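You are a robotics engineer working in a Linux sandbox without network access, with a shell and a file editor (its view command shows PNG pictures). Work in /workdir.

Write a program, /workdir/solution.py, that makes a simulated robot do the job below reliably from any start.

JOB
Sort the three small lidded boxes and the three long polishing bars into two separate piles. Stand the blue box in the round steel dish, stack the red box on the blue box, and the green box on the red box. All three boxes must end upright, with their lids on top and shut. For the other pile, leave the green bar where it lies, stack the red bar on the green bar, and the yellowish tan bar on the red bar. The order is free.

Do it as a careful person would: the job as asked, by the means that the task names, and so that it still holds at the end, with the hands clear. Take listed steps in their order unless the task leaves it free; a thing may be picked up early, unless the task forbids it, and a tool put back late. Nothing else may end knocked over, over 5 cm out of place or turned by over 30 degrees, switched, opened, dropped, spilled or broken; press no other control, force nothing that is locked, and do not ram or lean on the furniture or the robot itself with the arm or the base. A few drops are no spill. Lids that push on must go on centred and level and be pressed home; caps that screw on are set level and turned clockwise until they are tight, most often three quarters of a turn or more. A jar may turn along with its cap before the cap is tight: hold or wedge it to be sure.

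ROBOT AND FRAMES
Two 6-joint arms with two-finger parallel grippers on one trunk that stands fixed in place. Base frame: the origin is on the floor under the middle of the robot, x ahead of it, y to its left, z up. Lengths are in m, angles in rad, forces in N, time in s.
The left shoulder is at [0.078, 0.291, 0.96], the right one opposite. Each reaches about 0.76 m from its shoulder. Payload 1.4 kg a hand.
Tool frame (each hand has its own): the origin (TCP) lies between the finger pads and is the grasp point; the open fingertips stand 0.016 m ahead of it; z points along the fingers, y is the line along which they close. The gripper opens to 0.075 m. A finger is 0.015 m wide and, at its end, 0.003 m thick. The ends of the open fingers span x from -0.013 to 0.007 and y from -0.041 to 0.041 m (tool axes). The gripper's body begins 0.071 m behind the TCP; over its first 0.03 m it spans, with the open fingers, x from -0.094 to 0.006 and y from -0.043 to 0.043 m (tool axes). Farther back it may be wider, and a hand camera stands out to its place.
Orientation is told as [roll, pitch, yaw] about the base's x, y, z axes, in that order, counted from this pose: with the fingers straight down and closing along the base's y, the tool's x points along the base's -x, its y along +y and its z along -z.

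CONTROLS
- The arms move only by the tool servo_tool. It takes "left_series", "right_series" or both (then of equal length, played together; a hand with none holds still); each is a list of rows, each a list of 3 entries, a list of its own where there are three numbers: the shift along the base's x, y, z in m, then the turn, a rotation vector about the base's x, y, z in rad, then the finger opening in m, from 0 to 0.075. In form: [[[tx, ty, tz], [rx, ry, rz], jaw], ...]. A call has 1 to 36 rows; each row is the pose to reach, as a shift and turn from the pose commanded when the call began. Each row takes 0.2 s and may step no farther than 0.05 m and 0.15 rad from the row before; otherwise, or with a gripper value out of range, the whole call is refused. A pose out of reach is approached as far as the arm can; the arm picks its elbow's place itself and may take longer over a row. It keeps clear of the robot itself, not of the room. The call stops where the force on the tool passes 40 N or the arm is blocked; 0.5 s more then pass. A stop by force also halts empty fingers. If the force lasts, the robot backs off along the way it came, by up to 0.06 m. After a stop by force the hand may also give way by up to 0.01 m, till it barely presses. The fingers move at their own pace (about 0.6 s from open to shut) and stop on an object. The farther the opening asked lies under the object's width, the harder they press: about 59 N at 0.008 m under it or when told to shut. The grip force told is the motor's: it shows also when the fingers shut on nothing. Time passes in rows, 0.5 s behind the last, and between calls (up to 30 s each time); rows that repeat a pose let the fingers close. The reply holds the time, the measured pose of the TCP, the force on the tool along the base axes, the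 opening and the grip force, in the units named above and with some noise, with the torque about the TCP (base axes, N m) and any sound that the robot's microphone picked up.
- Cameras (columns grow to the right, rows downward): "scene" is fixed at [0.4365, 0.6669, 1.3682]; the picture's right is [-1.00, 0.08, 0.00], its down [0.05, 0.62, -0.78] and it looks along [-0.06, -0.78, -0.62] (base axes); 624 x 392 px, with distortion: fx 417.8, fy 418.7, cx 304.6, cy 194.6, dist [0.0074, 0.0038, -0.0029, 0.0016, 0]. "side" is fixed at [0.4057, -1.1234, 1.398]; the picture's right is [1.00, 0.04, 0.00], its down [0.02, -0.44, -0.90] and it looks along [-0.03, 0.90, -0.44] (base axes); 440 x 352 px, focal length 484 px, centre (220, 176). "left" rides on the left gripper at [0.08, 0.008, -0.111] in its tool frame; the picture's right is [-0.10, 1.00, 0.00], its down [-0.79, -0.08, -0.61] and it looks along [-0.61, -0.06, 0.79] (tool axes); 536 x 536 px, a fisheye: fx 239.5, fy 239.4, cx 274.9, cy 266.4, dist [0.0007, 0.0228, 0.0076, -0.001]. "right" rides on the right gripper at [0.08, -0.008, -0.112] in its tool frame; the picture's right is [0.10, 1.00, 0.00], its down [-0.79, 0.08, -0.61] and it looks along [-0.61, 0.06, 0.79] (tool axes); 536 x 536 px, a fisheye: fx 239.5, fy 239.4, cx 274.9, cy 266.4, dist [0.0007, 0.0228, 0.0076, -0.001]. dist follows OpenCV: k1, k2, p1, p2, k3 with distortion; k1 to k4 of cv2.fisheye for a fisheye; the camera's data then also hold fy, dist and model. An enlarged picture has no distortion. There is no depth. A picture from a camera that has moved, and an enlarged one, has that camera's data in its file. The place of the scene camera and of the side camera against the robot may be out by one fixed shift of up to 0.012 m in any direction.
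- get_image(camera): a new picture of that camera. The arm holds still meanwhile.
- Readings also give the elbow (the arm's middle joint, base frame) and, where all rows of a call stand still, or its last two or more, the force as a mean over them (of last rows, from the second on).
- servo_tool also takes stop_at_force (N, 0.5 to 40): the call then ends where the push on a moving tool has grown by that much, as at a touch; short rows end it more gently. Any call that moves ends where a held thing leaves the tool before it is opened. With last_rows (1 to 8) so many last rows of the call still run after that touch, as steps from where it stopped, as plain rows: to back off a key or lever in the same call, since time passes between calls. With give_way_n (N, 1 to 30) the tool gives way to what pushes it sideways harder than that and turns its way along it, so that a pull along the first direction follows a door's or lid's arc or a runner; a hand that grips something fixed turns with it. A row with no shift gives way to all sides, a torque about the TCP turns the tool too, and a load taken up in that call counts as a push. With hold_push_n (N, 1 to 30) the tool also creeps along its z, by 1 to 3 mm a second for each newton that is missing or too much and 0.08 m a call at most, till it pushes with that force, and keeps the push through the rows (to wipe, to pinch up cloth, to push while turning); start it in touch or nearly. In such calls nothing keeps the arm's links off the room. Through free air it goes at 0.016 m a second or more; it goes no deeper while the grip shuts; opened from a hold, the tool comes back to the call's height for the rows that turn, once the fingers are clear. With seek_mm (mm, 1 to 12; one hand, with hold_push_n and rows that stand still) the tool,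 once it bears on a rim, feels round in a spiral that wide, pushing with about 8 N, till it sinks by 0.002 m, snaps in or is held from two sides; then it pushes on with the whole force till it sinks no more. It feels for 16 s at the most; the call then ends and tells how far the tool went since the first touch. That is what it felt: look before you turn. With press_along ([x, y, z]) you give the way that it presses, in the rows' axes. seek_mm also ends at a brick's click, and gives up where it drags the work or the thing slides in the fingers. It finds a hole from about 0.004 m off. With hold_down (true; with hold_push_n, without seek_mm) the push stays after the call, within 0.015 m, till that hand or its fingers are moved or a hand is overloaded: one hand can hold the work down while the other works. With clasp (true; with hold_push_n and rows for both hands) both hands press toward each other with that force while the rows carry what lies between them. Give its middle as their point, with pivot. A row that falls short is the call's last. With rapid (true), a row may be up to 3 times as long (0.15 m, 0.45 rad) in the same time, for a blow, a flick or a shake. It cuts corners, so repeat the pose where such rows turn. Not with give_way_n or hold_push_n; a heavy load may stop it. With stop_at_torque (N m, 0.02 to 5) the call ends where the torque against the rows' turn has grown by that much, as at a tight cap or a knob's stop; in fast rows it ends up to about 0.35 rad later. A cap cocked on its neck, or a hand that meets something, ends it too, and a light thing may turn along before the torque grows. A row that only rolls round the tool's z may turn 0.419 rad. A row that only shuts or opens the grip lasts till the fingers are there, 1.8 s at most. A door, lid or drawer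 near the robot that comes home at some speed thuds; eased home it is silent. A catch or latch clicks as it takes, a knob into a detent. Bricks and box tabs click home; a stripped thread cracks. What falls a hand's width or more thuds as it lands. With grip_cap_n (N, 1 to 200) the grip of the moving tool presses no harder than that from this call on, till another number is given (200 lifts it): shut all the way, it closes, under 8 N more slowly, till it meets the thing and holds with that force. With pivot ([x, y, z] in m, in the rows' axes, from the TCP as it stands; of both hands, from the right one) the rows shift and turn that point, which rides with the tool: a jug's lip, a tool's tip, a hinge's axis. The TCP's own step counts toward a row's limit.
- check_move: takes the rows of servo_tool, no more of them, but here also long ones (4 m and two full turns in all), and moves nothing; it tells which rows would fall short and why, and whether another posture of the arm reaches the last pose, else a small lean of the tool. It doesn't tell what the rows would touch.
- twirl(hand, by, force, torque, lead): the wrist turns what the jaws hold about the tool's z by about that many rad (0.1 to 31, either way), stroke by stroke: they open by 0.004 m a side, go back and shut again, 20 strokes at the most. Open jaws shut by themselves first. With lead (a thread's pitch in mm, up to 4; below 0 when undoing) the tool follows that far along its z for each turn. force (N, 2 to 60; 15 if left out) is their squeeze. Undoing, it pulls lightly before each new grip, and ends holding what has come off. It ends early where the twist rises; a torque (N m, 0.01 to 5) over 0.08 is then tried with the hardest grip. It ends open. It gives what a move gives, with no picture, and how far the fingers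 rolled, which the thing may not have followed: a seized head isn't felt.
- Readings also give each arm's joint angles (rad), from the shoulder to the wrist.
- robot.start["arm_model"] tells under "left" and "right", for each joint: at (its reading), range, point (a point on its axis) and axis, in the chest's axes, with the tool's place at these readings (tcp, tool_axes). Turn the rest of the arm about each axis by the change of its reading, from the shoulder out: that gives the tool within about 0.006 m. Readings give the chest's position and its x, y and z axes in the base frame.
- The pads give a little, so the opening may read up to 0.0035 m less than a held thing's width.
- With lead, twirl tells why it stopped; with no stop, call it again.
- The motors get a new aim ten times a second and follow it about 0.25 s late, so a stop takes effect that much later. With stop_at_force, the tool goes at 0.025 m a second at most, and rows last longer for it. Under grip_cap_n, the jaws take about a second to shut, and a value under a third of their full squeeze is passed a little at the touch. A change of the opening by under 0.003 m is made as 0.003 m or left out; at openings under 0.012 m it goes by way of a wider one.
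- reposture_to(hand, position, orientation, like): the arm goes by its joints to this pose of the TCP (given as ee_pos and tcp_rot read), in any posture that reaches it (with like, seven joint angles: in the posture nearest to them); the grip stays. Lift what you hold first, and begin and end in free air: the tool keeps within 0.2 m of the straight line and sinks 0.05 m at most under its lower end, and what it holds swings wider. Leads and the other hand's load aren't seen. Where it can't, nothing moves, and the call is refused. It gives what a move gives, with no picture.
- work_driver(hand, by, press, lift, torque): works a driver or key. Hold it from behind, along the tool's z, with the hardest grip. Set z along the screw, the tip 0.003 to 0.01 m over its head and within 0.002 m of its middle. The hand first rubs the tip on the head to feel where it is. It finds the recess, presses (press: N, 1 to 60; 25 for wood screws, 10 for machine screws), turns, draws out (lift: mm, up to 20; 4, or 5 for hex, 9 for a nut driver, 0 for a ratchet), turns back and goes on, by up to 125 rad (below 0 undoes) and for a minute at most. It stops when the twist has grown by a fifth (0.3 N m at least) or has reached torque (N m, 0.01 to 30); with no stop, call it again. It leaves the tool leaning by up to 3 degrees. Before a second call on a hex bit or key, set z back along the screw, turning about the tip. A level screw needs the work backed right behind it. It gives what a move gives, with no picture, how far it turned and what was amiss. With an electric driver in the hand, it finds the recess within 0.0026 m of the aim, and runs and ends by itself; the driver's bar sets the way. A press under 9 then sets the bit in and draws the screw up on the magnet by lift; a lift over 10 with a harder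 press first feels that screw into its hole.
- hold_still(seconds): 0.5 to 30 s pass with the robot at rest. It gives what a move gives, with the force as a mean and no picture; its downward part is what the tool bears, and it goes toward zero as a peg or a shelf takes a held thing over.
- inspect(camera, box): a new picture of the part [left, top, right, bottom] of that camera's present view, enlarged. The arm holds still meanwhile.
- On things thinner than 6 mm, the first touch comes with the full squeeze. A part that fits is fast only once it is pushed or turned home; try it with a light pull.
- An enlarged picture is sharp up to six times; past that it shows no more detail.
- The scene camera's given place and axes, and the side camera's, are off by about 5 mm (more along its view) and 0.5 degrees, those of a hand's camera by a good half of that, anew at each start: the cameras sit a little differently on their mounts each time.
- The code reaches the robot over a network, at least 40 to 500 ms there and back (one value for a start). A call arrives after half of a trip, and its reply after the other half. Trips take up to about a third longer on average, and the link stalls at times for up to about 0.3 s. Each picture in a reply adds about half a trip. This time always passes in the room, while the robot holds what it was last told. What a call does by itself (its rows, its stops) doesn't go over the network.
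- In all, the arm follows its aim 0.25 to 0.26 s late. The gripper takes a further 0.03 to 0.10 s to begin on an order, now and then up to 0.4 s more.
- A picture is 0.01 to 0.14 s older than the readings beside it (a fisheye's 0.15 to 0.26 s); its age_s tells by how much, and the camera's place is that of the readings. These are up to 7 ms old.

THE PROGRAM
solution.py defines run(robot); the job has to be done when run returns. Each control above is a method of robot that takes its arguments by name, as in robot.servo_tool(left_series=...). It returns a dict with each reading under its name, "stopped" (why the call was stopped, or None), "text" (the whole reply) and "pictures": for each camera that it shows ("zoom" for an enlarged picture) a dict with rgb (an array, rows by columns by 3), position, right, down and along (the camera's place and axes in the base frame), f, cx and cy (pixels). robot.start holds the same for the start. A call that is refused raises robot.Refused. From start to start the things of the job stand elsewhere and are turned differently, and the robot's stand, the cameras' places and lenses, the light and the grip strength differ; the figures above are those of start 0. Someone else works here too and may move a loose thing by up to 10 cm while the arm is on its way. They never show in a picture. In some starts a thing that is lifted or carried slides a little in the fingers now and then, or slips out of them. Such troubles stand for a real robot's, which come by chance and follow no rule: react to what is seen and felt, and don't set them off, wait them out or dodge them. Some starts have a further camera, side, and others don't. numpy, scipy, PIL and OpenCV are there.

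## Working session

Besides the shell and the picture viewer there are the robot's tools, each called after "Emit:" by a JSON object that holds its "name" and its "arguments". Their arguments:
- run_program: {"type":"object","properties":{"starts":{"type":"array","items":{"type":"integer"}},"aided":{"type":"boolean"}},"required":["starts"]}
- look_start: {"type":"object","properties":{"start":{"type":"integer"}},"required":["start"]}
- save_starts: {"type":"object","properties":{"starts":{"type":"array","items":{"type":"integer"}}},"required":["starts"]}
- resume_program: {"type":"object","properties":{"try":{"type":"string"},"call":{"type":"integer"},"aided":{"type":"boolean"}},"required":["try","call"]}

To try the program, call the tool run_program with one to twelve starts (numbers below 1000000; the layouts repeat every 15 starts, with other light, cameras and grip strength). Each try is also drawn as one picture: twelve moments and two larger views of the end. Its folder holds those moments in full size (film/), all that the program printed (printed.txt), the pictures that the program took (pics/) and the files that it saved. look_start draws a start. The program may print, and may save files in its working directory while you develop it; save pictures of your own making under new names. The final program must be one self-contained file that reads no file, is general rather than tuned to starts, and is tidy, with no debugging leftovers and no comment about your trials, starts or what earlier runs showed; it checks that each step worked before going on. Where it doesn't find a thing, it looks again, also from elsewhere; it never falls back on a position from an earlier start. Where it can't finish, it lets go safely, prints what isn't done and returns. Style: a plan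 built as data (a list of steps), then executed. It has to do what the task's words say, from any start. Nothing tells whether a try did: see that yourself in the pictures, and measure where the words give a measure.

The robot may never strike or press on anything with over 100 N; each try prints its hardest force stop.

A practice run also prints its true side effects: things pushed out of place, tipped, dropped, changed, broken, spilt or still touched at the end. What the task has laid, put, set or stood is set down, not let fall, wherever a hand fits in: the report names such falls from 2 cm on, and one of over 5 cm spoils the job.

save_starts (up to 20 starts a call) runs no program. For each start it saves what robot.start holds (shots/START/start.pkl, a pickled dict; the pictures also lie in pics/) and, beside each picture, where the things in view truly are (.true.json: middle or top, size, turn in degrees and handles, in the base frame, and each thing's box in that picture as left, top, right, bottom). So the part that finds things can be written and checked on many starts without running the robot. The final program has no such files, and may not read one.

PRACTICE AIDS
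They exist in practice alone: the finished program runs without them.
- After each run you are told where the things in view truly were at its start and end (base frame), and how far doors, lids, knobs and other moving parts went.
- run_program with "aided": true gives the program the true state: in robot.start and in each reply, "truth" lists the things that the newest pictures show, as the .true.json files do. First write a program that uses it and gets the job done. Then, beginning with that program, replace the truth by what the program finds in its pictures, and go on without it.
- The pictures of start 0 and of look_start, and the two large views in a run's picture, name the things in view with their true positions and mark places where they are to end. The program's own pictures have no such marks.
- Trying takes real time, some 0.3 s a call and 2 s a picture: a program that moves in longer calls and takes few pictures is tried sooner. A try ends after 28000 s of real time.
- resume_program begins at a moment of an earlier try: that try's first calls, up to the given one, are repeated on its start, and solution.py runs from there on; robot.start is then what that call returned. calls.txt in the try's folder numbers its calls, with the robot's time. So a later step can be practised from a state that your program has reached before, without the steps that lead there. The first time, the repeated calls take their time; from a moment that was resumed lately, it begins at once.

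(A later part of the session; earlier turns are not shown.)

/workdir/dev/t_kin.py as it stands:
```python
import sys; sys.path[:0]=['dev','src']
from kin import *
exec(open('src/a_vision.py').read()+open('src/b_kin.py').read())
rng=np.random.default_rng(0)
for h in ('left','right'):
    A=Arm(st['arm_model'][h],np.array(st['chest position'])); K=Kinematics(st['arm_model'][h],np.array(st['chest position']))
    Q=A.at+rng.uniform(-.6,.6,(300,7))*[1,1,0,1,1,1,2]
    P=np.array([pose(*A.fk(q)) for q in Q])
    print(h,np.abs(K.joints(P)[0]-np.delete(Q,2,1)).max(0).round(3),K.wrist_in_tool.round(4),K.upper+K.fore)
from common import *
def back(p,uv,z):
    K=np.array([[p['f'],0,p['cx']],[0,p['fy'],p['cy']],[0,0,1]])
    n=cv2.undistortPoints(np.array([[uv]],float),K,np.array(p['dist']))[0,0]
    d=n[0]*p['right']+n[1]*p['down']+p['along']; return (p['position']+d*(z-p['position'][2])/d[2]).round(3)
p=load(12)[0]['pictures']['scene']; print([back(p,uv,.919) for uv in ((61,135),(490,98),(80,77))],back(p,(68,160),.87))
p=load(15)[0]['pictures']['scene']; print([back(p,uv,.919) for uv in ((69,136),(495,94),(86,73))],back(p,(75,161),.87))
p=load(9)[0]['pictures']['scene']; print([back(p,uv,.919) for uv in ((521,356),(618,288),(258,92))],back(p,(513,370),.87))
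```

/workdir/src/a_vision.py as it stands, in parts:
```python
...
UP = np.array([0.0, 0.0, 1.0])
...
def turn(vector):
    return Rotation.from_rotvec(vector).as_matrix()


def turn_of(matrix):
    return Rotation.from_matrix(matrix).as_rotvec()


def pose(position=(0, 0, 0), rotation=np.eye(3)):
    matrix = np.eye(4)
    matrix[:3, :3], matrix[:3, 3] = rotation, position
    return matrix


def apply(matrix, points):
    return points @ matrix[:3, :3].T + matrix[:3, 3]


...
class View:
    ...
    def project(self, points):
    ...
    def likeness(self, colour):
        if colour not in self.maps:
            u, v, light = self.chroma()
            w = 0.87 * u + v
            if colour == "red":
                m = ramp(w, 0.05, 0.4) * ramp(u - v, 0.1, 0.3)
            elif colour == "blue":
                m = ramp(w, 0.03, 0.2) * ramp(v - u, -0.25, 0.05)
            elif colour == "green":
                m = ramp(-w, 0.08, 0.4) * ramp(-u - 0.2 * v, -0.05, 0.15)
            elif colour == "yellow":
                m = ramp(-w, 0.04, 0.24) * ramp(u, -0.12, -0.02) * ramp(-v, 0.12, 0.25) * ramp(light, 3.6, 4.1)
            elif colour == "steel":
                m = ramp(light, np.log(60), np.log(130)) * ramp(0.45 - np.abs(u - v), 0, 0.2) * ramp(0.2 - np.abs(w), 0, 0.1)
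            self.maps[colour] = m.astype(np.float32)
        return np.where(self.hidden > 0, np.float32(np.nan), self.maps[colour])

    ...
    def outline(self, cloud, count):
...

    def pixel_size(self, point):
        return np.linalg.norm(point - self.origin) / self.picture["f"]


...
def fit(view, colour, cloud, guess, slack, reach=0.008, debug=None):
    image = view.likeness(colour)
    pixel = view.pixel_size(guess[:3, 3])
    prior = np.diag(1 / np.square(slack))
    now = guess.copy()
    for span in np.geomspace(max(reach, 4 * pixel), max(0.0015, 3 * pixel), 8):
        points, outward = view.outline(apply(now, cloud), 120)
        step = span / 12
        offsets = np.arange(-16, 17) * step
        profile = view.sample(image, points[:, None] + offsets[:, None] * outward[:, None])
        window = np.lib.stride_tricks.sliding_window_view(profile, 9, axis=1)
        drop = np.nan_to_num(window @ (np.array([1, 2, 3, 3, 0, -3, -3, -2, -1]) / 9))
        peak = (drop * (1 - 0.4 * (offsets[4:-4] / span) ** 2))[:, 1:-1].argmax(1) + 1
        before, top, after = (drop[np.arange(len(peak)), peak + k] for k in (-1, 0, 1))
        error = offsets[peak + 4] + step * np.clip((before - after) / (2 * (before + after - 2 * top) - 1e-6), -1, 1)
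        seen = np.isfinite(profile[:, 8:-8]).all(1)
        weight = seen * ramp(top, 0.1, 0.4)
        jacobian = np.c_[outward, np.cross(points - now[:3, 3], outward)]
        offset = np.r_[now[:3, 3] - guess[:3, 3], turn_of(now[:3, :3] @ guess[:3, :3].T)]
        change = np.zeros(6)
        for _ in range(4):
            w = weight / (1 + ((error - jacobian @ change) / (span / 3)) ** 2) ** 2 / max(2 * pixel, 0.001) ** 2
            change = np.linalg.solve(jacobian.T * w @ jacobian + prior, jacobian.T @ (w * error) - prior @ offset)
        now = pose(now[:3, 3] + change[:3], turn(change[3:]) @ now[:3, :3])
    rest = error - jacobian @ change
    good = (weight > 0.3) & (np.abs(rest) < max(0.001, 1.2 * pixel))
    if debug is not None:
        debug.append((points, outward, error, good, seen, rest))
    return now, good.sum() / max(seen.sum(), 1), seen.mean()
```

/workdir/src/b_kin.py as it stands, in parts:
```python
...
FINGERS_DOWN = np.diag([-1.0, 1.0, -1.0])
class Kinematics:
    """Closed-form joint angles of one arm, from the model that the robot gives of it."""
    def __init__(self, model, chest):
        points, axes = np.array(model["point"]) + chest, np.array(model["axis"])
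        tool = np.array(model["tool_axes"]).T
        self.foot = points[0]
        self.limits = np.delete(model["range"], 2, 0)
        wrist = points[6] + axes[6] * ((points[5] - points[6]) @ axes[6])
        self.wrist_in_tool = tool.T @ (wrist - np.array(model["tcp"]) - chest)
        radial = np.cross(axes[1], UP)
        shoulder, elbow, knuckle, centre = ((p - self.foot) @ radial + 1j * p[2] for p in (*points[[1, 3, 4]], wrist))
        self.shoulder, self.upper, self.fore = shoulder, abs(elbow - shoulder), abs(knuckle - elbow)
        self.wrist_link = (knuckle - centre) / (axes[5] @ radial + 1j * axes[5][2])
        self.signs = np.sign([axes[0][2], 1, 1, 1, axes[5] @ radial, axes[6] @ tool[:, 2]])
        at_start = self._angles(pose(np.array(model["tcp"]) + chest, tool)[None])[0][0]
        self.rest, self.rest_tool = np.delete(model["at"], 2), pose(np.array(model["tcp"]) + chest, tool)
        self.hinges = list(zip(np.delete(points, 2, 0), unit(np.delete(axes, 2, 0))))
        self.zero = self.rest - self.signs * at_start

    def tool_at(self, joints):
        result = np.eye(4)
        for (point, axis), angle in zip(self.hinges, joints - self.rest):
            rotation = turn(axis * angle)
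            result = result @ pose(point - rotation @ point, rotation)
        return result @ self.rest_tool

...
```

```bash
cd /workdir; python3 - <<'E'
s=open('src/b_kin.py').read()
s=s.replace("""        self.wrist_link = (knuckle - centre) / (axes[5] @ radial + 1j * axes[5][2])
        self.signs = np.sign([axes[0][2], 1, 1, 1, axes[5] @ radial, axes[6] @ tool[:, 2]])
""","""        self.signs = np.sign([axes[0][2], 1, 1, 1, axes[5] @ radial, axes[6] @ tool[:, 2]])
        self.wrist_link = self.signs[4] * (knuckle - centre) / (axes[5] @ radial + 1j * axes[5][2])
""")
open('src/b_kin.py','w').write(s)
E
python3 dev/t_kin.py | head -2
cat >> src/b_kin.py <<'E'


def lattice(lower, upper, spacing=0.009):
    """Points that fill the solid between two rectangles, each given as (x0, x1, y0, y1, z)."""
    points = []
    for t in np.linspace(0, 1, int(abs(upper[4] - lower[4]) / spacing) + 2):
        x0, x1, y0, y1, z = np.array(lower) * (1 - t) + np.array(upper) * t
        xs, ys = (np.linspace(a, b, int(abs(b - a) / spacing) + 2) for a, b in ((x0, x1), (y0, y1)))
        points += [(x, y, z) for x in xs for y in ys]
    return np.array(points)


FINGER_TIP = lattice((-0.009, 0.007, 0, 0.0035, 0.016), (-0.047, 0.007, 0, 0.012, -0.029))
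FINGER_ROOT = lattice((-0.047, 0.007, 0, 0.012, -0.029), (-0.094, 0.007, 0, 0.029, -0.062), 0.015)
HAND_BODY = lattice((-0.094, 0.007, -0.05, 0.05, -0.062), (-0.094, 0.007, -0.05, 0.05, -0.09), 0.02)
HAND_WRIST = lattice((-0.088, -0.013, -0.03, 0.03, -0.09), (-0.088, -0.013, -0.03, 0.03, -0.2), 0.03)
HAND_CAMERA = np.r_[lattice((0.07, 0.103, -0.021, 0.021, -0.102), (0.07, 0.103, -0.021, 0.021, -0.137), 0.018),
                    lattice((-0.013, 0.07, -0.011, 0.011, -0.112), (-0.013, 0.07, -0.011, 0.011, -0.126), 0.025)]


def fingers(part, opening):
    return [(part + [0, opening / 2, 0]) * [1, side, 1] for side in (-1, 1)]


def hand_parts(opening):
    return [*fingers(FINGER_TIP, opening), *fingers(FINGER_ROOT, opening), HAND_BODY, HAND_WRIST]


def raised(matrix, height):
    return pose(height * UP) @ matrix


def difference(a, b):
    """The shift and the turn that lead from pose a to pose b."""
    return b[:3, 3] - a[:3, 3], turn_of(b[:3, :3] @ a[:3, :3].T)


def line(a, b, count):
    shift, twist = difference(a, b)
    return np.array([pose(a[:3, 3] + t * shift, turn(t * twist) @ a[:3, :3]) for t in np.linspace(0, 1, count)])


def wrapped(angle):
    return (angle + np.pi) % (2 * np.pi) - np.pi


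class Arm:
    """One arm: where its hand truly is, how it is moved, and what its camera sees."""

    FRICTION = np.array([3.0, 12.0, 6.5, 4.0, 5.0, 4.0]) * 1e-3    # rad by which each joint trails its command

    def __init__(self, robot, name):
        self.robot, self.name, self.reading = robot, name, robot.start
        self.kinematics = Kinematics(robot.start["arm_model"][name], np.array(robot.start["chest position"]))
        self.lean, self.sag = np.eye(3), 0.0      # what the pictures add to the read turn and height
        self.lag = np.zeros(6)
        self.opening = 0.075
        picture = robot.start["pictures"][name]
        self.whole = View(picture)
        self.camera = np.linalg.inv(self.tool) @ pose(self.whole.origin, self.whole.axes.T)
        self.cast = np.zeros(2)

    @property
    def tool(self):
        read = Rotation.from_euler("xyz", self.reading[self.name + "_tcp_rot"]).as_matrix() @ FINGERS_DOWN
        return pose(np.array(self.reading[self.name + "_ee_pos"]) + self.sag * UP, read @ self.lean)

    @property
    def width(self):
        return self.reading[self.name + "_gripper_width"]

    def as_read(self, poses):
        return raised(poses, -self.sag) @ pose(rotation=self.lean.T)

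    def margin(self, poses):
        return self.kinematics.margin(self.as_read(np.asarray(poses)))

    def arc(self, start, end, count):
        """A path that swings round the shoulder and keeps the hand's tilt."""
        ends = []
        for matrix in (start, end):
            radial = complex(*(matrix[:2, 3] - self.kinematics.foot[:2]))
            heading = np.arctan2(-matrix[0, 1], matrix[1, 1])
            tilt = turn_of(turn(-heading * UP) @ matrix[:3, :3] @ FINGERS_DOWN)
            ends.append(np.r_[abs(radial), np.angle(radial), matrix[2, 3], wrapped(heading - np.angle(radial)), tilt])
        return np.array([pose([*(self.kinematics.foot[:2] + r * np.array([np.cos(a), np.sin(a)])), z],
                              turn((a + heading) * UP) @ turn(tilt) @ FINGERS_DOWN)
                         for r, a, z, heading, *tilt in np.linspace(*ends, count)])

    def follow(self, path, speed, **options):
        """Moves along a dense path at so many m a row. Returns why it stopped early, or None."""
        path = np.r_[self.tool[None], path]
        steps = [max(np.linalg.norm(shift), np.linalg.norm(twist) / 4) for shift, twist in map(difference, path, path[1:])]
        run = np.r_[0, np.cumsum(steps) + 1e-9 * np.arange(len(steps))]
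        count = int(np.ceil(1.4 * run[-1] / speed)) + 1
        t = np.linspace(0, 1, count + 1)
        joints = self.kinematics.joints(self.as_read(path))[0]
        wanted = np.array([np.interp((0.2 * t + 0.8 * t * t * (3 - 2 * t)) * run[-1], run, q) for q in joints.T]).T
        for first in range(1, len(wanted), 24):
            stopped = self._send(wanted[first:first + 24], options)
            if stopped:
                return stopped
        return None

    def _send(self, wanted, options):
        start = at = self._joints()
        lag, commands = self.lag, [start + self.lag]
        for q in wanted:
            lag = np.clip(lag + 8 * (q - at), np.minimum(-self.FRICTION, lag), np.maximum(self.FRICTION, lag))
            pieces = int(np.abs(q + lag - commands[-1]).sum() / 0.25 + 1)
            commands += list(np.linspace(commands[-1], q + lag, pieces + 1)[1:])
            at = q
        poses = [self.kinematics.tool_at(q) for q in commands[:36]]
        rows = [[*map(list, difference(poses[0], p)), self.opening] for p in poses[1:] + poses[-1:]]
        stopped = self._call(rows, **options)
        moved = self._joints() - start
        self.lag = np.zeros(6) if stopped else np.clip(commands[:36][-1] - start - moved, -0.06, 0.06)
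        self.lag += 0.3 * (np.abs(moved) > 0.03) * (np.sign(moved) * self.FRICTION - self.lag)
        return stopped

    def _joints(self):
        return self.kinematics.joints(self.as_read(self.tool[None]))[0][0]

    def _call(self, rows, **options):
        self.reading = self.robot.servo_tool(**{self.name + "_series": rows}, **options)
        return self.reading["stopped"]

    def move(self, goal, speed=0.008, **options):
        return self.follow(line(self.tool, goal, 8)[1:], speed, **options)

    def settle(self, goal, speed=0.008, tolerance=0.0015):
        for _ in range(3):
            stopped = self.move(goal, speed)
            shift, twist = difference(self.tool, goal)
            if stopped or (np.linalg.norm(shift) < tolerance and np.linalg.norm(twist) < 0.015):
                break
        return stopped

    def set_opening(self, opening):
        self.opening = float(np.clip(opening, 0, 0.075))
        self._call([[[0, 0, 0], [0, 0, 0], self.opening]] * 3)

    def posed(self, view):
        """The view as taken from where the hand is now held to be."""
        camera = self.tool @ self.camera
        view.origin, view.axes = camera[:3, 3], camera[:3, :3].T
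        return view

    def look(self, at=None):
        """The whole picture, or an enlarged one of these points, with the hand itself masked out."""
        if at is None:
            picture = self.robot.get_image(camera=self.name)["pictures"][self.name]
        else:
            picture = self.robot.inspect(camera=self.name, box=self.posed(self.whole).frame(at))["pictures"]["zoom"]
        view = self.posed(View(picture, self.cast))
        for part in hand_parts(self.width):
            view.hide(apply(self.tool, part))
        return view
E
python3 - <<'E'
s=open('/workdir/src/a_vision.py').read()
s=s.replace('''    def pixel_size(self, point):''','''    def hide(self, cloud, margin=0.002):
        points, outward = self.outline(cloud, 60)
        cv2.fillPoly(self.hidden, [self.project(points + margin * outward).round().astype(np.int32)], 1)

    def frame(self, cloud, margin=0.015):
        """The square of the picture that holds these points."""
        points, outward = self.outline(cloud, 40)
        pixels = self.project(points + margin * outward)
        middle, half = (pixels.min(0) + pixels.max(0)) / 2, max(np.ptp(pixels, axis=0).max() / 2, 20)
        size = np.array(self.rgb.shape[1::-1])
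        return [int(v) for v in (*np.clip(middle - half, 0, size - 40), *np.clip(middle + half, 40, size))]

    def pixel_size(self, point):''')
s=s.replace('''    prior = np.diag(1 / np.square(slack))
''','''    frame = np.kron(np.eye(2), guess[:3, :3])
    prior = frame @ np.diag(1 / np.square(slack)) @ frame.T
''')
s=s.replace('''            self.maps[colour] = m''','''            elif colour == "bright":
                m = light
            elif colour == "dark":
                m = -light
            self.maps[colour] = m''')
open('/workdir/src/a_vision.py','w').write(s)
E
```

```text
left [0. 0. 0. 0. 0. 0.] [-0.044   0.     -0.1663] 0.5162318959385499
right [0. 0. 0. 0. 0. 0.] [-0.044   0.     -0.1663] 0.5162527840244617
```

```bash
cd /workdir && ls -la . src dev && cat src/a_vision.py
```

```text
.:
total 52
drwxr-xr-x  9 agent agent  4096 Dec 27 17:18 .
drwxr-xr-x 22 root  root   4096 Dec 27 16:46 ..
drwxr-xr-x  2 agent agent  4096 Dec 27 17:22 dev
drwxr-xr-x  2 agent agent  4096 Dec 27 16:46 pics
drwxr-xr-x  8 agent agent  4096 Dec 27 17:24 runs
drwxr-xr-x 62 agent agent  4096 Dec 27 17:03 shots
-rw-r--r--  1 agent agent 13714 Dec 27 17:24 solution.py
drwxr-xr-x  2 agent agent  4096 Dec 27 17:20 src
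drwxr-xr-x  3 agent agent  4096 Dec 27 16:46 start0
drwxr-xr-x  2 agent agent  4096 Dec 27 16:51 view

dev:
total 56
drwxr-xr-x 2 agent agent 4096 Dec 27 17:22 .
drwxr-xr-x 9 agent agent 4096 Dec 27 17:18 ..
-rw-r--r-- 1 agent agent 2039 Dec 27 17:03 colstat.py
-rw-r--r-- 1 agent agent 1378 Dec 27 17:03 common.py
-rw-r--r-- 1 agent agent 1693 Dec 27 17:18 evalsearch.py
-rw-r--r-- 1 agent agent  610 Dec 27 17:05 fric.py
-rw-r--r-- 1 agent agent  697 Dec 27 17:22 fric2.py
-rw-r--r-- 1 agent agent 1422 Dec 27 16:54 kin.py
-rw-r--r-- 1 agent agent 1043 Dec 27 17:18 maps.py
-rw-r--r-- 1 agent agent  641 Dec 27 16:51 mont.py
-rw-r--r-- 1 agent agent 1054 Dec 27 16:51 summ.py
-rw-r--r-- 1 agent agent 1165 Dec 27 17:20 t_kin.py
-rw-r--r-- 1 agent agent  713 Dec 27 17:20 t_plate.py
-rw-r--r-- 1 agent agent 1022 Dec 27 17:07 tips.py

src:
total 32
drwxr-xr-x 2 agent agent  4096 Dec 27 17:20 .
drwxr-xr-x 9 agent agent  4096 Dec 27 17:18 ..
-rw-r--r-- 1 agent agent  9252 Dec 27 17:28 a_vision.py
-rw-r--r-- 1 agent agent 10592 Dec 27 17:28 b_kin.py
import itertools
from dataclasses import dataclass, field

import cv2
import numpy as np
from scipy.spatial.transform import Rotation

BENCH_Z = 0.76
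UP = np.array([0.0, 0.0, 1.0])


def unit(v):
    return v / np.linalg.norm(v, axis=-1, keepdims=True)


def turn(vector):
    return Rotation.from_rotvec(vector).as_matrix()


def turn_of(matrix):
    return Rotation.from_matrix(matrix).as_rotvec()


def pose(position=(0, 0, 0), rotation=np.eye(3)):
    matrix = np.eye(4)
    matrix[:3, :3], matrix[:3, 3] = rotation, position
    return matrix


def apply(matrix, points):
    return points @ matrix[:3, :3].T + matrix[:3, 3]


def ramp(value, low, high):
    return np.clip((value - low) / (high - low), 0.0, 1.0)


def rounded_block(half, radius, count=400):
    k = np.arange(count) + 0.5
    z, angle = 1 - 2 * k / count, k * np.pi * (3 - np.sqrt(5))
    ways = np.c_[np.sqrt(1 - z * z) * np.cos(angle), np.sqrt(1 - z * z) * np.sin(angle), z]
    return np.sign(ways) * (np.array(half) - radius) + radius * ways


def circle(radius, z, count=72):
    angle = np.linspace(0, 2 * np.pi, count, endpoint=False)
    return np.c_[radius * np.cos(angle), radius * np.sin(angle), np.full(count, z)]


class View:
    def __init__(self, picture, cast=(0.0, 0.0)):
        self.picture = picture
        self.origin = np.array(picture["position"], float)
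        self.axes = np.array([picture["right"], picture["down"], picture["along"]], float)
        self.rgb = cv2.GaussianBlur(picture["rgb"].astype(np.float32), (0, 0), 0.7) + 5
        self.cast = cast
        self.maps = {}
        self.hidden = np.zeros(self.rgb.shape[:2], np.uint8)

    def project(self, points):
        pic = self.picture
        x, y, z = np.moveaxis((points - self.origin) @ self.axes.T, -1, 0)
        k = pic.get("dist")
        if pic.get("model") == "fisheye":
            r = np.hypot(x, y) + 1e-9
            a = np.arctan2(r, z)
            scale = np.where(a < 1.1, a * np.polyval([*k[::-1], 1], a * a), 9 * a) / r
            x, y = x * scale, y * scale
        else:
            x, y = x / np.maximum(z, 1e-3), y / np.maximum(z, 1e-3)
            if k is not None:
                q = np.minimum(x * x + y * y, 2.0)
                scale = np.polyval([k[4], k[1], k[0], 1], q)
                x, y = (x * scale + 2 * k[2] * x * y + k[3] * (q + 2 * x * x),
                        y * scale + 2 * k[3] * x * y + k[2] * (q + 2 * y * y))
        pixels = np.stack([pic["f"] * x + pic["cx"], pic.get("fy", pic["f"]) * y + pic["cy"]], -1)
        return np.clip(pixels - 0.5, -5000, 5000)

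    def chroma(self):
        red, green, blue = np.moveaxis(np.log(self.rgb), -1, 0)
        return red - green - self.cast[0], blue - green - self.cast[1], green

    def likeness(self, colour):
        if colour not in self.maps:
            u, v, light = self.chroma()
            w = 0.87 * u + v
            if colour == "red":
                m = ramp(w, 0.05, 0.4) * ramp(u - v, 0.1, 0.3)
            elif colour == "blue":
                m = ramp(w, 0.03, 0.2) * ramp(v - u, -0.25, 0.05)
            elif colour == "green":
                m = ramp(-w, 0.08, 0.4) * ramp(-u - 0.2 * v, -0.05, 0.15)
            elif colour == "yellow":
                m = ramp(-w, 0.04, 0.24) * ramp(u, -0.12, -0.02) * ramp(-v, 0.12, 0.25) * ramp(light, 3.6, 4.1)
            elif colour == "steel":
                m = ramp(light, np.log(60), np.log(130)) * ramp(0.45 - np.abs(u - v), 0, 0.2) * ramp(0.2 - np.abs(w), 0, 0.1)
            elif colour == "bright":
                m = light
            elif colour == "dark":
                m = -light
            self.maps[colour] = m.astype(np.float32)
        return np.where(self.hidden > 0, np.float32(np.nan), self.maps[colour])

    def sample(self, image, points):
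        pixels = self.project(points).astype(np.float32)
        flat = pixels.reshape(-1, pixels.shape[-2], 2)
        values = cv2.remap(image, flat, None, cv2.INTER_LINEAR, borderValue=(np.nan,) * 4)
        return values.reshape(pixels.shape[:-1] + image.shape[2:])

    def outline(self, cloud, count):
        middle = cloud.mean(0)
        along = unit(middle - self.origin)
        first = unit(np.cross(along, self.axes[1] + 0.01))
        rays = cloud - self.origin
        flat = np.c_[rays @ first, rays @ np.cross(along, first)] / (rays @ along)[:, None]
        loop = cv2.convexHull(flat.astype(np.float32), returnPoints=False).ravel()
        loop = np.r_[loop, loop[0]]
        run = np.r_[0, np.cumsum(np.linalg.norm(np.diff(flat[loop], axis=0), axis=1))]
        at = (np.arange(count) + 0.5) / count * run[-1]
        piece = np.searchsorted(run, at) - 1
        a, b = cloud[loop[piece]], cloud[loop[piece + 1]]
        points = a + (b - a) * ((at - run[piece]) / np.diff(run)[piece])[:, None]
        outward = unit(np.cross(b - a, points - self.origin))
        return points, outward * np.sign(np.sum(outward * (points - middle), 1))[:, None]

    def hide(self, cloud, margin=0.002):
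        points, outward = self.outline(cloud, 60)
        cv2.fillPoly(self.hidden, [self.project(points + margin * outward).round().astype(np.int32)], 1)

    def frame(self, cloud, margin=0.015):
        """The square of the picture that holds these points."""
        points, outward = self.outline(cloud, 40)
        pixels = self.project(points + margin * outward)
        middle, half = (pixels.min(0) + pixels.max(0)) / 2, max(np.ptp(pixels, axis=0).max() / 2, 20)
        size = np.array(self.rgb.shape[1::-1])
        return [int(v) for v in (*np.clip(middle - half, 0, size - 40), *np.clip(middle + half, 40, size))]

    def pixel_size(self, point):
        return np.linalg.norm(point - self.origin) / self.picture["f"]


def probes(view, cloud):
    points, outward = view.outline(cloud, 32)
    middle = cloud.mean(0)
    gap = max(0.003, 1.5 * view.pixel_size(middle))
    inner = np.r_[points - gap * outward, (points[::2] + middle) / 2]
    return inner, points + (gap + 0.002) * outward


def match(view, image, inner, outer):
    """Inside minus outside."""
    a, b = view.sample(image, inner), view.sample(image, outer)
    seen_a, seen_b = np.isfinite(a).sum(-1), np.isfinite(b).sum(-1)
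    return np.nansum(a, -1) / (seen_a + 0.1 * (a.shape[-1] - seen_a) + 1) - np.nansum(b, -1) / (seen_b + 1)


def search(view, colour, cloud, rotations, z, area, cell=0.005):
    image = view.likeness(colour)
    xs, ys = np.arange(area[0], area[1], cell), np.arange(area[2], area[3], cell)
    grid = np.stack([*np.meshgrid(xs, ys), np.full((len(ys), len(xs)), z)], -1)
    mask = cv2.erode((view.sample(image, grid) > 0.45).astype(np.uint8), np.ones((3, 3), np.uint8))
    tile = (np.arange(len(ys))[:, None] // 24) * 1000 + np.arange(len(xs)) // 24
    found = []
    for key in np.unique(tile[mask > 0]):
        spots = grid[(mask > 0) & (tile == key)]
        middle = spots.mean(0)
        best = (-1, None)
        for rotation in rotations:
            inner, outer = probes(view, cloud @ rotation.T + middle)
            shift = (spots - middle)[:, None]
            score = match(view, image, inner + shift, outer + shift)
            if score.max() > best[0]:
                best = (score.max(), pose(spots[score.argmax()], rotation))
        found.append(best)
    return sorted(found, key=lambda item: -item[0])


def fit(view, colour, cloud, guess, slack, reach=0.008, debug=None):
    image = view.likeness(colour)
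    pixel = view.pixel_size(guess[:3, 3])
    frame = np.kron(np.eye(2), guess[:3, :3])
    prior = frame @ np.diag(1 / np.square(slack)) @ frame.T
    now = guess.copy()
    for span in np.geomspace(max(reach, 4 * pixel), max(0.0015, 3 * pixel), 8):
        points, outward = view.outline(apply(now, cloud), 120)
        step = span / 12
        offsets = np.arange(-16, 17) * step
        profile = view.sample(image, points[:, None] + offsets[:, None] * outward[:, None])
        window = np.lib.stride_tricks.sliding_window_view(profile, 9, axis=1)
        drop = np.nan_to_num(window @ (np.array([1, 2, 3, 3, 0, -3, -3, -2, -1]) / 9))
        peak = (drop * (1 - 0.4 * (offsets[4:-4] / span) ** 2))[:, 1:-1].argmax(1) + 1
        before, top, after = (drop[np.arange(len(peak)), peak + k] for k in (-1, 0, 1))
        error = offsets[peak + 4] + step * np.clip((before - after) / (2 * (before + after - 2 * top) - 1e-6), -1, 1)
        seen = np.isfinite(profile[:, 8:-8]).all(1)
        weight = seen * ramp(top, 0.1, 0.4)
        jacobian = np.c_[outward, np.cross(points - now[:3, 3], outward)]
        offset = np.r_[now[:3, 3] - guess[:3, 3], turn_of(now[:3, :3] @ guess[:3, :3].T)]
        change = np.zeros(6)
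        for _ in range(4):
            w = weight / (1 + ((error - jacobian @ change) / (span / 3)) ** 2) ** 2 / max(2 * pixel, 0.001) ** 2
            change = np.linalg.solve(jacobian.T * w @ jacobian + prior, jacobian.T @ (w * error) - prior @ offset)
        now = pose(now[:3, 3] + change[:3], turn(change[3:]) @ now[:3, :3])
    rest = error - jacobian @ change
    good = (weight > 0.3) & (np.abs(rest) < max(0.001, 1.2 * pixel))
    if debug is not None:
        debug.append((points, outward, error, good, seen, rest))
    return now, good.sum() / max(seen.sum(), 1), seen.mean()
```

```bash
cd /workdir && cat src/b_kin.py && cat dev/common.py dev/maps.py dev/evalsearch.py
```

```text
# ---------------------------------------------------------------- the arm and the hand

FINGERS_DOWN = np.diag([-1.0, 1.0, -1.0])


class Kinematics:
    """Closed-form joint angles of one arm, from the model that the robot gives of it."""

    def __init__(self, model, chest):
        points, axes = np.array(model["point"]) + chest, np.array(model["axis"])
        tool = np.array(model["tool_axes"]).T
        self.foot = points[0]
        self.limits = np.delete(model["range"], 2, 0)
        wrist = points[6] + axes[6] * ((points[5] - points[6]) @ axes[6])
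        self.wrist_in_tool = tool.T @ (wrist - np.array(model["tcp"]) - chest)
        radial = np.cross(axes[1], UP)
        shoulder, elbow, knuckle, centre = ((p - self.foot) @ radial + 1j * p[2] for p in (*points[[1, 3, 4]], wrist))
        self.shoulder, self.upper, self.fore = shoulder, abs(elbow - shoulder), abs(knuckle - elbow)
        self.signs = np.sign([axes[0][2], 1, 1, 1, axes[5] @ radial, axes[6] @ tool[:, 2]])
        self.wrist_link = self.signs[4] * (knuckle - centre) / (axes[5] @ radial + 1j * axes[5][2])
        at_start = self._angles(pose(np.array(model["tcp"]) + chest, tool)[None])[0][0]
        self.rest, self.rest_tool = np.delete(model["at"], 2), pose(np.array(model["tcp"]) + chest, tool)
        self.hinges = list(zip(np.delete(points, 2, 0), unit(np.delete(axes, 2, 0))))
        self.zero = self.rest - self.signs * at_start

    def tool_at(self, joints):
        result = np.eye(4)
        for (point, axis), angle in zip(self.hinges, joints - self.rest):
            rotation = turn(axis * angle)
            result = result @ pose(point - rotation @ point, rotation)
        return result @ self.rest_tool

    def _angles(self, poses):
        x_tool, z_tool = poses[:, :3, 0], poses[:, :3, 2]
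        wrist = poses[:, :3, 3] + poses[:, :3, :3] @ self.wrist_in_tool
        plan = (wrist[:, 0] - self.foot[0]) + 1j * (wrist[:, 1] - self.foot[1])
        radial = unit(np.c_[plan.real, plan.imag, np.zeros(len(plan))])
        across = np.cross(UP, radial)
        axis = unit(np.cross(z_tool, across))
        heading = np.sum(axis * radial, 1) + 1j * axis[:, 2]
        span = np.abs(plan) + 1j * wrist[:, 2] + self.wrist_link * heading - self.shoulder
        length = np.abs(span)
        rise = np.arccos(np.clip((length ** 2 + self.upper ** 2 - self.fore ** 2) / (2 * length * self.upper), -1, 1))
        upper = np.angle(span) + rise
        fore = np.angle(span - self.upper * np.exp(1j * upper))
        roll = np.arctan2(np.sum(np.cross(x_tool, axis) * z_tool, 1), -np.sum(x_tool * axis, 1))
        sway = np.arcsin(np.clip(np.sum(z_tool * across, 1), -1, 1))
        angles = np.c_[np.angle(plan), -upper, upper - fore, fore - np.angle(heading), sway, roll]
        return angles, self.upper + self.fore - length

    def joints(self, poses):
        angles, spare = self._angles(poses)
        return self.zero + self.signs * angles, spare

    def margin(self, poses):
        """How far each pose is from the joints' ends and from full stretch, in rad; below 0 is out of reach."""
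        joints, spare = self.joints(poses)
        return np.minimum(np.minimum(joints - self.limits[:, 0], self.limits[:, 1] - joints).min(1), 8 * spare)


def lattice(lower, upper, spacing=0.009):
    """Points that fill the solid between two rectangles, each given as (x0, x1, y0, y1, z)."""
    points = []
    for t in np.linspace(0, 1, int(abs(upper[4] - lower[4]) / spacing) + 2):
        x0, x1, y0, y1, z = np.array(lower) * (1 - t) + np.array(upper) * t
        xs, ys = (np.linspace(a, b, int(abs(b - a) / spacing) + 2) for a, b in ((x0, x1), (y0, y1)))
        points += [(x, y, z) for x in xs for y in ys]
    return np.array(points)


FINGER_TIP = lattice((-0.009, 0.007, 0, 0.0035, 0.016), (-0.047, 0.007, 0, 0.012, -0.029))
FINGER_ROOT = lattice((-0.047, 0.007, 0, 0.012, -0.029), (-0.094, 0.007, 0, 0.029, -0.062), 0.015)
HAND_BODY = lattice((-0.094, 0.007, -0.05, 0.05, -0.062), (-0.094, 0.007, -0.05, 0.05, -0.09), 0.02)
HAND_WRIST = lattice((-0.088, -0.013, -0.03, 0.03, -0.09), (-0.088, -0.013, -0.03, 0.03, -0.2), 0.03)
HAND_CAMERA = np.r_[lattice((0.07, 0.103, -0.021, 0.021, -0.102), (0.07, 0.103, -0.021, 0.021, -0.137), 0.018),
                    lattice((-0.013, 0.07, -0.011, 0.011, -0.112), (-0.013, 0.07, -0.011, 0.011, -0.126), 0.025)]


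def fingers(part, opening):
    return [(part + [0, opening / 2, 0]) * [1, side, 1] for side in (-1, 1)]


def hand_parts(opening):
    return [*fingers(FINGER_TIP, opening), *fingers(FINGER_ROOT, opening), HAND_BODY, HAND_WRIST]


def raised(matrix, height):
    return pose(height * UP) @ matrix


def difference(a, b):
    """The shift and the turn that lead from pose a to pose b."""
    return b[:3, 3] - a[:3, 3], turn_of(b[:3, :3] @ a[:3, :3].T)


def line(a, b, count):
    shift, twist = difference(a, b)
    return np.array([pose(a[:3, 3] + t * shift, turn(t * twist) @ a[:3, :3]) for t in np.linspace(0, 1, count)])


def wrapped(angle):
    return (angle + np.pi) % (2 * np.pi) - np.pi


class Arm:
    """One arm: where its hand truly is, how it is moved, and what its camera sees."""

    FRICTION = np.array([3.0, 12.0, 6.5, 4.0, 5.0, 4.0]) * 1e-3    # rad by which each joint trails its command

    def __init__(self, robot, name):
        self.robot, self.name, self.reading = robot, name, robot.start
        self.kinematics = Kinematics(robot.start["arm_model"][name], np.array(robot.start["chest position"]))
        self.lean, self.sag = np.eye(3), 0.0      # what the pictures add to the read turn and height
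        self.lag = np.zeros(6)
        self.opening = 0.075
        picture = robot.start["pictures"][name]
        self.whole = View(picture)
        self.camera = np.linalg.inv(self.tool) @ pose(self.whole.origin, self.whole.axes.T)
        self.cast = np.zeros(2)

    @property
    def tool(self):
        read = Rotation.from_euler("xyz", self.reading[self.name + "_tcp_rot"]).as_matrix() @ FINGERS_DOWN
        return pose(np.array(self.reading[self.name + "_ee_pos"]) + self.sag * UP, read @ self.lean)

    @property
    def width(self):
        return self.reading[self.name + "_gripper_width"]

    def as_read(self, poses):
        return raised(poses, -self.sag) @ pose(rotation=self.lean.T)

    def margin(self, poses):
        return self.kinematics.margin(self.as_read(np.asarray(poses)))

    def arc(self, start, end, count):
        """A path that swings round the shoulder and keeps the hand's tilt."""
        ends = []
        for matrix in (start, end):
            radial = complex(*(matrix[:2, 3] - self.kinematics.foot[:2]))
            heading = np.arctan2(-matrix[0, 1], matrix[1, 1])
            tilt = turn_of(turn(-heading * UP) @ matrix[:3, :3] @ FINGERS_DOWN)
            ends.append(np.r_[abs(radial), np.angle(radial), matrix[2, 3], wrapped(heading - np.angle(radial)), tilt])
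        return np.array([pose([*(self.kinematics.foot[:2] + r * np.array([np.cos(a), np.sin(a)])), z],
                              turn((a + heading) * UP) @ turn(tilt) @ FINGERS_DOWN)
                         for r, a, z, heading, *tilt in np.linspace(*ends, count)])

    def follow(self, path, speed, **options):
        """Moves along a dense path at so many m a row. Returns why it stopped early, or None."""
        path = np.r_[self.tool[None], path]
        steps = [max(np.linalg.norm(shift), np.linalg.norm(twist) / 4) for shift, twist in map(difference, path, path[1:])]
        run = np.r_[0, np.cumsum(steps) + 1e-9 * np.arange(len(steps))]
        count = int(np.ceil(1.4 * run[-1] / speed)) + 1
        t = np.linspace(0, 1, count + 1)
        joints = self.kinematics.joints(self.as_read(path))[0]
        wanted = np.array([np.interp((0.2 * t + 0.8 * t * t * (3 - 2 * t)) * run[-1], run, q) for q in joints.T]).T
        for first in range(1, len(wanted), 24):
            stopped = self._send(wanted[first:first + 24], options)
            if stopped:
                return stopped
        return None

    def _send(self, wanted, options):
        start = at = self._joints()
        lag, commands = self.lag, [start + self.lag]
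        for q in wanted:
            lag = np.clip(lag + 8 * (q - at), np.minimum(-self.FRICTION, lag), np.maximum(self.FRICTION, lag))
            pieces = int(np.abs(q + lag - commands[-1]).sum() / 0.25 + 1)
            commands += list(np.linspace(commands[-1], q + lag, pieces + 1)[1:])
            at = q
        poses = [self.kinematics.tool_at(q) for q in commands[:36]]
        rows = [[*map(list, difference(poses[0], p)), self.opening] for p in poses[1:] + poses[-1:]]
        stopped = self._call(rows, **options)
        moved = self._joints() - start
        self.lag = np.zeros(6) if stopped else np.clip(commands[:36][-1] - start - moved, -0.06, 0.06)
        self.lag += 0.3 * (np.abs(moved) > 0.03) * (np.sign(moved) * self.FRICTION - self.lag)
        return stopped

    def _joints(self):
        return self.kinematics.joints(self.as_read(self.tool[None]))[0][0]

    def _call(self, rows, **options):
        self.reading = self.robot.servo_tool(**{self.name + "_series": rows}, **options)
        return self.reading["stopped"]

    def move(self, goal, speed=0.008, **options):
        return self.follow(line(self.tool, goal, 8)[1:], speed, **options)

    def settle(self, goal, speed=0.008, tolerance=0.0015):
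        for _ in range(3):
            stopped = self.move(goal, speed)
            shift, twist = difference(self.tool, goal)
            if stopped or (np.linalg.norm(shift) < tolerance and np.linalg.norm(twist) < 0.015):
                break
        return stopped

    def set_opening(self, opening):
        self.opening = float(np.clip(opening, 0, 0.075))
        self._call([[[0, 0, 0], [0, 0, 0], self.opening]] * 3)

    def posed(self, view):
        """The view as taken from where the hand is now held to be."""
        camera = self.tool @ self.camera
        view.origin, view.axes = camera[:3, 3], camera[:3, :3].T
        return view

    def look(self, at=None):
        """The whole picture, or an enlarged one of these points, with the hand itself masked out."""
        if at is None:
            picture = self.robot.get_image(camera=self.name)["pictures"][self.name]
        else:
            picture = self.robot.inspect(camera=self.name, box=self.posed(self.whole).frame(at))["pictures"]["zoom"]
        view = self.posed(View(picture, self.cast))
        for part in hand_parts(self.width):
            view.hide(apply(self.tool, part))
        return view
import json,pickle,glob,os,sys
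import numpy as np, cv2
def load(s):
    st=pickle.load(open(f'/workdir/shots/{s}/start.pkl','rb'))
    th=[]
    for f in glob.glob(f'/workdir/shots/{s}/pics/*.true.json'):
        th+=json.load(open(f))['things']
    return st,truth(th)
def truth(th):
    T={}
    for t in th:
        n=t['name']
        if n.endswith('bar'):
            T[('green' if 'green' in n else 'red' if 'red' in n else 'tan')+' bar']=(np.array(t['centre']),np.radians(t['yaw']+90),t['tilt'])
        elif n=='steel parts dish': T['dish']=(np.array(t['centre']),0,t['tilt'])
        elif n.endswith('box lid'):
            bs=[b for b in th if b['name']=='ring box']
            if not bs: continue
            b=min(bs,key=lambda b:np.linalg.norm(np.array(b['centre'])+[0,0,.021]-t['centre']))
            T[n.split()[0]+' box']=((np.array(t['centre'])*22+np.array(b['centre'])*20)/42,np.radians(b['yaw']),b['tilt'])
    return T
def project(p,X):
    X=np.atleast_2d(X)-p['position']; R=np.array([p['right'],p['down'],p['along']]); c=X@R.T
    K=np.array([[p['f'],0,p['cx']],[0,p.get('fy',p['f']),p['cy']],[0,0,1]])
    if p.get('model')=='fisheye':
        return cv2.fisheye.projectPoints(c[None],np.zeros(3),np.zeros(3),K,np.array(p['dist'],float))[0][0]
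    return cv2.projectPoints(c,np.zeros(3),np.zeros(3),K,np.array(p.get('dist',np.zeros(5)),float))[0][:,0]
import sys; sys.path[:0]=['dev','src']
from common import *
from a_vision import *
def cast_of(p):
    v=View(p); u,w,l=v.chroma()
    g=np.stack([*np.meshgrid(np.arange(.38,.62,.01),np.arange(-.35,.35,.01))],-1); g=np.concatenate([g,np.full(g.shape[:2]+(1,),.76)],-1)
    U,V=v.sample(u,g),v.sample(w,g); t=U-V
    ok=np.isfinite(U)
    ok&=t>np.nanpercentile(t,35)
    return np.median(U[ok])-0.21,np.median(V[ok])+0.17
def show(p,cast):
    v=View(p,cast); m=np.zeros(p['rgb'].shape,np.float32)
    for c,col in (('red',(255,0,0)),('green',(0,255,0)),('blue',(60,60,255)),('yellow',(255,255,0)),('steel',(128,128,128))):
        m+=v.likeness(c)[...,None]*col
    return np.clip(m,0,255).astype(np.uint8)
if __name__=='__main__':
    ims=[]
    for s in map(int,sys.argv[2:]):
        st,T=load(s); p=st['pictures'][sys.argv[1]]; c=cast_of(p); print(s,np.round(c,2),end='; ')
        ims.append(np.vstack([p['rgb'],show(p,c)]))
    n=4
    cv2.imwrite('view/a.png',np.vstack([np.hstack(ims[i:i+n]) for i in range(0,len(ims),n)])[...,::-1])
import sys,time; sys.path[:0]=['dev','src']
from common import *
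from a_vision import *
from maps import cast_of
SH={'box':rounded_block((.027,.027,.021),.005),'bar':rounded_block((.055,.015,.012),.002),'ish':circle(.074,.021)}
Z={'box':.781,'bar':.772,'ish':.781}
RO={'box':[turn(UP*a) for a in np.radians(np.arange(0,90,15))],'bar':[turn(UP*a) for a in np.radians(np.arange(0,180,10))],'ish':[np.eye(3)]}
cam=sys.argv[1]; res={}
t0=time.time()
for s in range(60):
    st,T=load(s); p=st['pictures'][cam]; v=View(p,cast_of(p))
    for n,(c,yaw,_) in T.items():
        k=n[-3:]; col={'tan':'yellow','dish':'steel'}.get(n.split()[0],n.split()[0])
        F=search(v,col,SH[k],RO[k],Z[k],(0.2,0.8,-0.55,0.5),0.005 if k!='ish' else 0.008)
        out=[]
        for sc,g in F[:4]:
            P,q,seen=fit(v,col,SH[k],g,[.01,.01,1e-4,1e-4,1e-4,.2])
            m=match(v,v.likeness(col),*[x[None] for x in probes(v,apply(P,SH[k]))])[0]
            out.append((m*q,m,q,P))
        out.sort(key=lambda o:-o[0])
        if not out: print(s,n,'none'); continue
        _,m,q,P=out[0]; e=P[:3,3]-c; per={'box':90,'bar':180,'ish':1e-3}[k]
        ey=(np.degrees(np.arctan2(P[1,0],P[0,0])-yaw)+per/2)%per-per/2
        sec=max([o[0] for o in out if np.linalg.norm(o[3][:3,3]-c)>0.04],default=0)
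        res.setdefault(n,[]).append((*e[:2]*1000,ey,m,q,sec))
        if np.linalg.norm(e)>0.025 or abs(ey)>8 or m*q<0.4 or m*q-sec<0.15: print(s,n,(e*1000).round(),round(ey,1),'m %.2f q %.2f second %.2f'%(m,q,sec))
np.set_printoptions(precision=2,suppress=True)
for n,r in res.items():
    r=np.array(r); print(n,'med',np.median(r,0),'mad',1.48*np.median(np.abs(r-np.median(r,0)),0))
print(time.time()-t0)
```

```bash
cd /workdir && ls runs runs/* | head -100; cat shots/0/pics/*scene*.true.json | head -c 5000
```

```text
runs:
002_start0
003_start0
006_start7
007_start20
007_start3
008_start3

runs/002_start0:
film
film.png
pics
printed.txt
solution.py

runs/003_start0:
calls.txt
film
film.png
log.pkl
pics
printed.txt
solution.py

runs/006_start7:
calls.txt
film
film.png
log.pkl
pics
printed.txt
solution.py

runs/007_start20:
calls.txt
film
film.png
pics
printed.txt
solution.py

runs/007_start3:
calls.txt
film
film.png
pics
printed.txt
solution.py

runs/008_start3:
calls.txt
film
film.png
log.pkl
pics
printed.txt
solution.py
{"time_s": 0.0, "things": [{"name": "ring box", "centre": [0.409, 0.021, 0.77], "size": [0.054, 0.054, 0.02], "yaw": 159.0, "tilt": 0, "foot_top_z": [0.76, 0.78], "box": [279, 210, 310, 230]}, {"name": "steel parts dish", "centre": [0.579, 0.063, 0.781], "size": [0.15, 0.146, 0.042], "yaw": 5.0, "tilt": 0, "foot_top_z": [0.76, 0.802], "box": [170, 199, 248, 259]}, {"name": "ring box", "centre": [0.424, 0.109, 0.77], "size": [0.054, 0.054, 0.02], "yaw": -23.0, "tilt": 0, "foot_top_z": [0.76, 0.78], "box": [273, 240, 307, 264]}, {"name": "blue ring box lid", "centre": [0.409, 0.021, 0.791], "moves": "turns", "axis": [0.93, -0.36, 0.0], "pivot": [0.399, -0.005, 0.78], "now": -0.0, "shut_open": [0.0, 95.0], "box": [279, 198, 310, 224]}, {"name": "ring box",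 "centre": [0.523, 0.28, 0.77], "size": [0.054, 0.054, 0.02], "yaw": -85.0, "tilt": 0, "foot_top_z": [0.76, 0.78], "box": [215, 314, 252, 349]}, {"name": "red ring box lid", "centre": [0.424, 0.109, 0.791], "moves": "turns", "axis": [-0.92, 0.39, 0.0], "pivot": [0.435, 0.135, 0.78], "now": -0.0, "shut_open": [0.0, 95.0], "box": [272, 227, 307, 257]}, {"name": "red rouge bar", "centre": [0.414, -0.073, 0.772], "size": [0.03, 0.11, 0.024], "yaw": 73.0, "tilt": 0, "foot_top_z": [0.76, 0.784], "box": [266, 178, 315, 199]}, {"name": "green compound bar", "centre": [0.571, -0.155, 0.772], "size": [0.03, 0.11, 0.024], "yaw": 140.0, "tilt": 0, "foot_top_z": [0.76, 0.784], "box": [202, 155, 243, 187]}, {"name": "new tan compound bar", "centre": [0.418, -0.336, 0.772], "size": [0.03, 0.11, 0.024], "yaw": -43.0, "tilt": 0, "foot_top_z": [0.76, 0.784], "box": [266, 117, 301, 143]}, {"name": "green ring box lid", "centre": [0.523, 0.28, 0.791], "moves": "turns", "axis": [-0.08, 1.0, 0.0], "pivot": [0.551, 0.282, 0.78], "now": -0.0, "shut_open": [0.0, 95.0], "box": [215, 304, 253, 343]}]}
```

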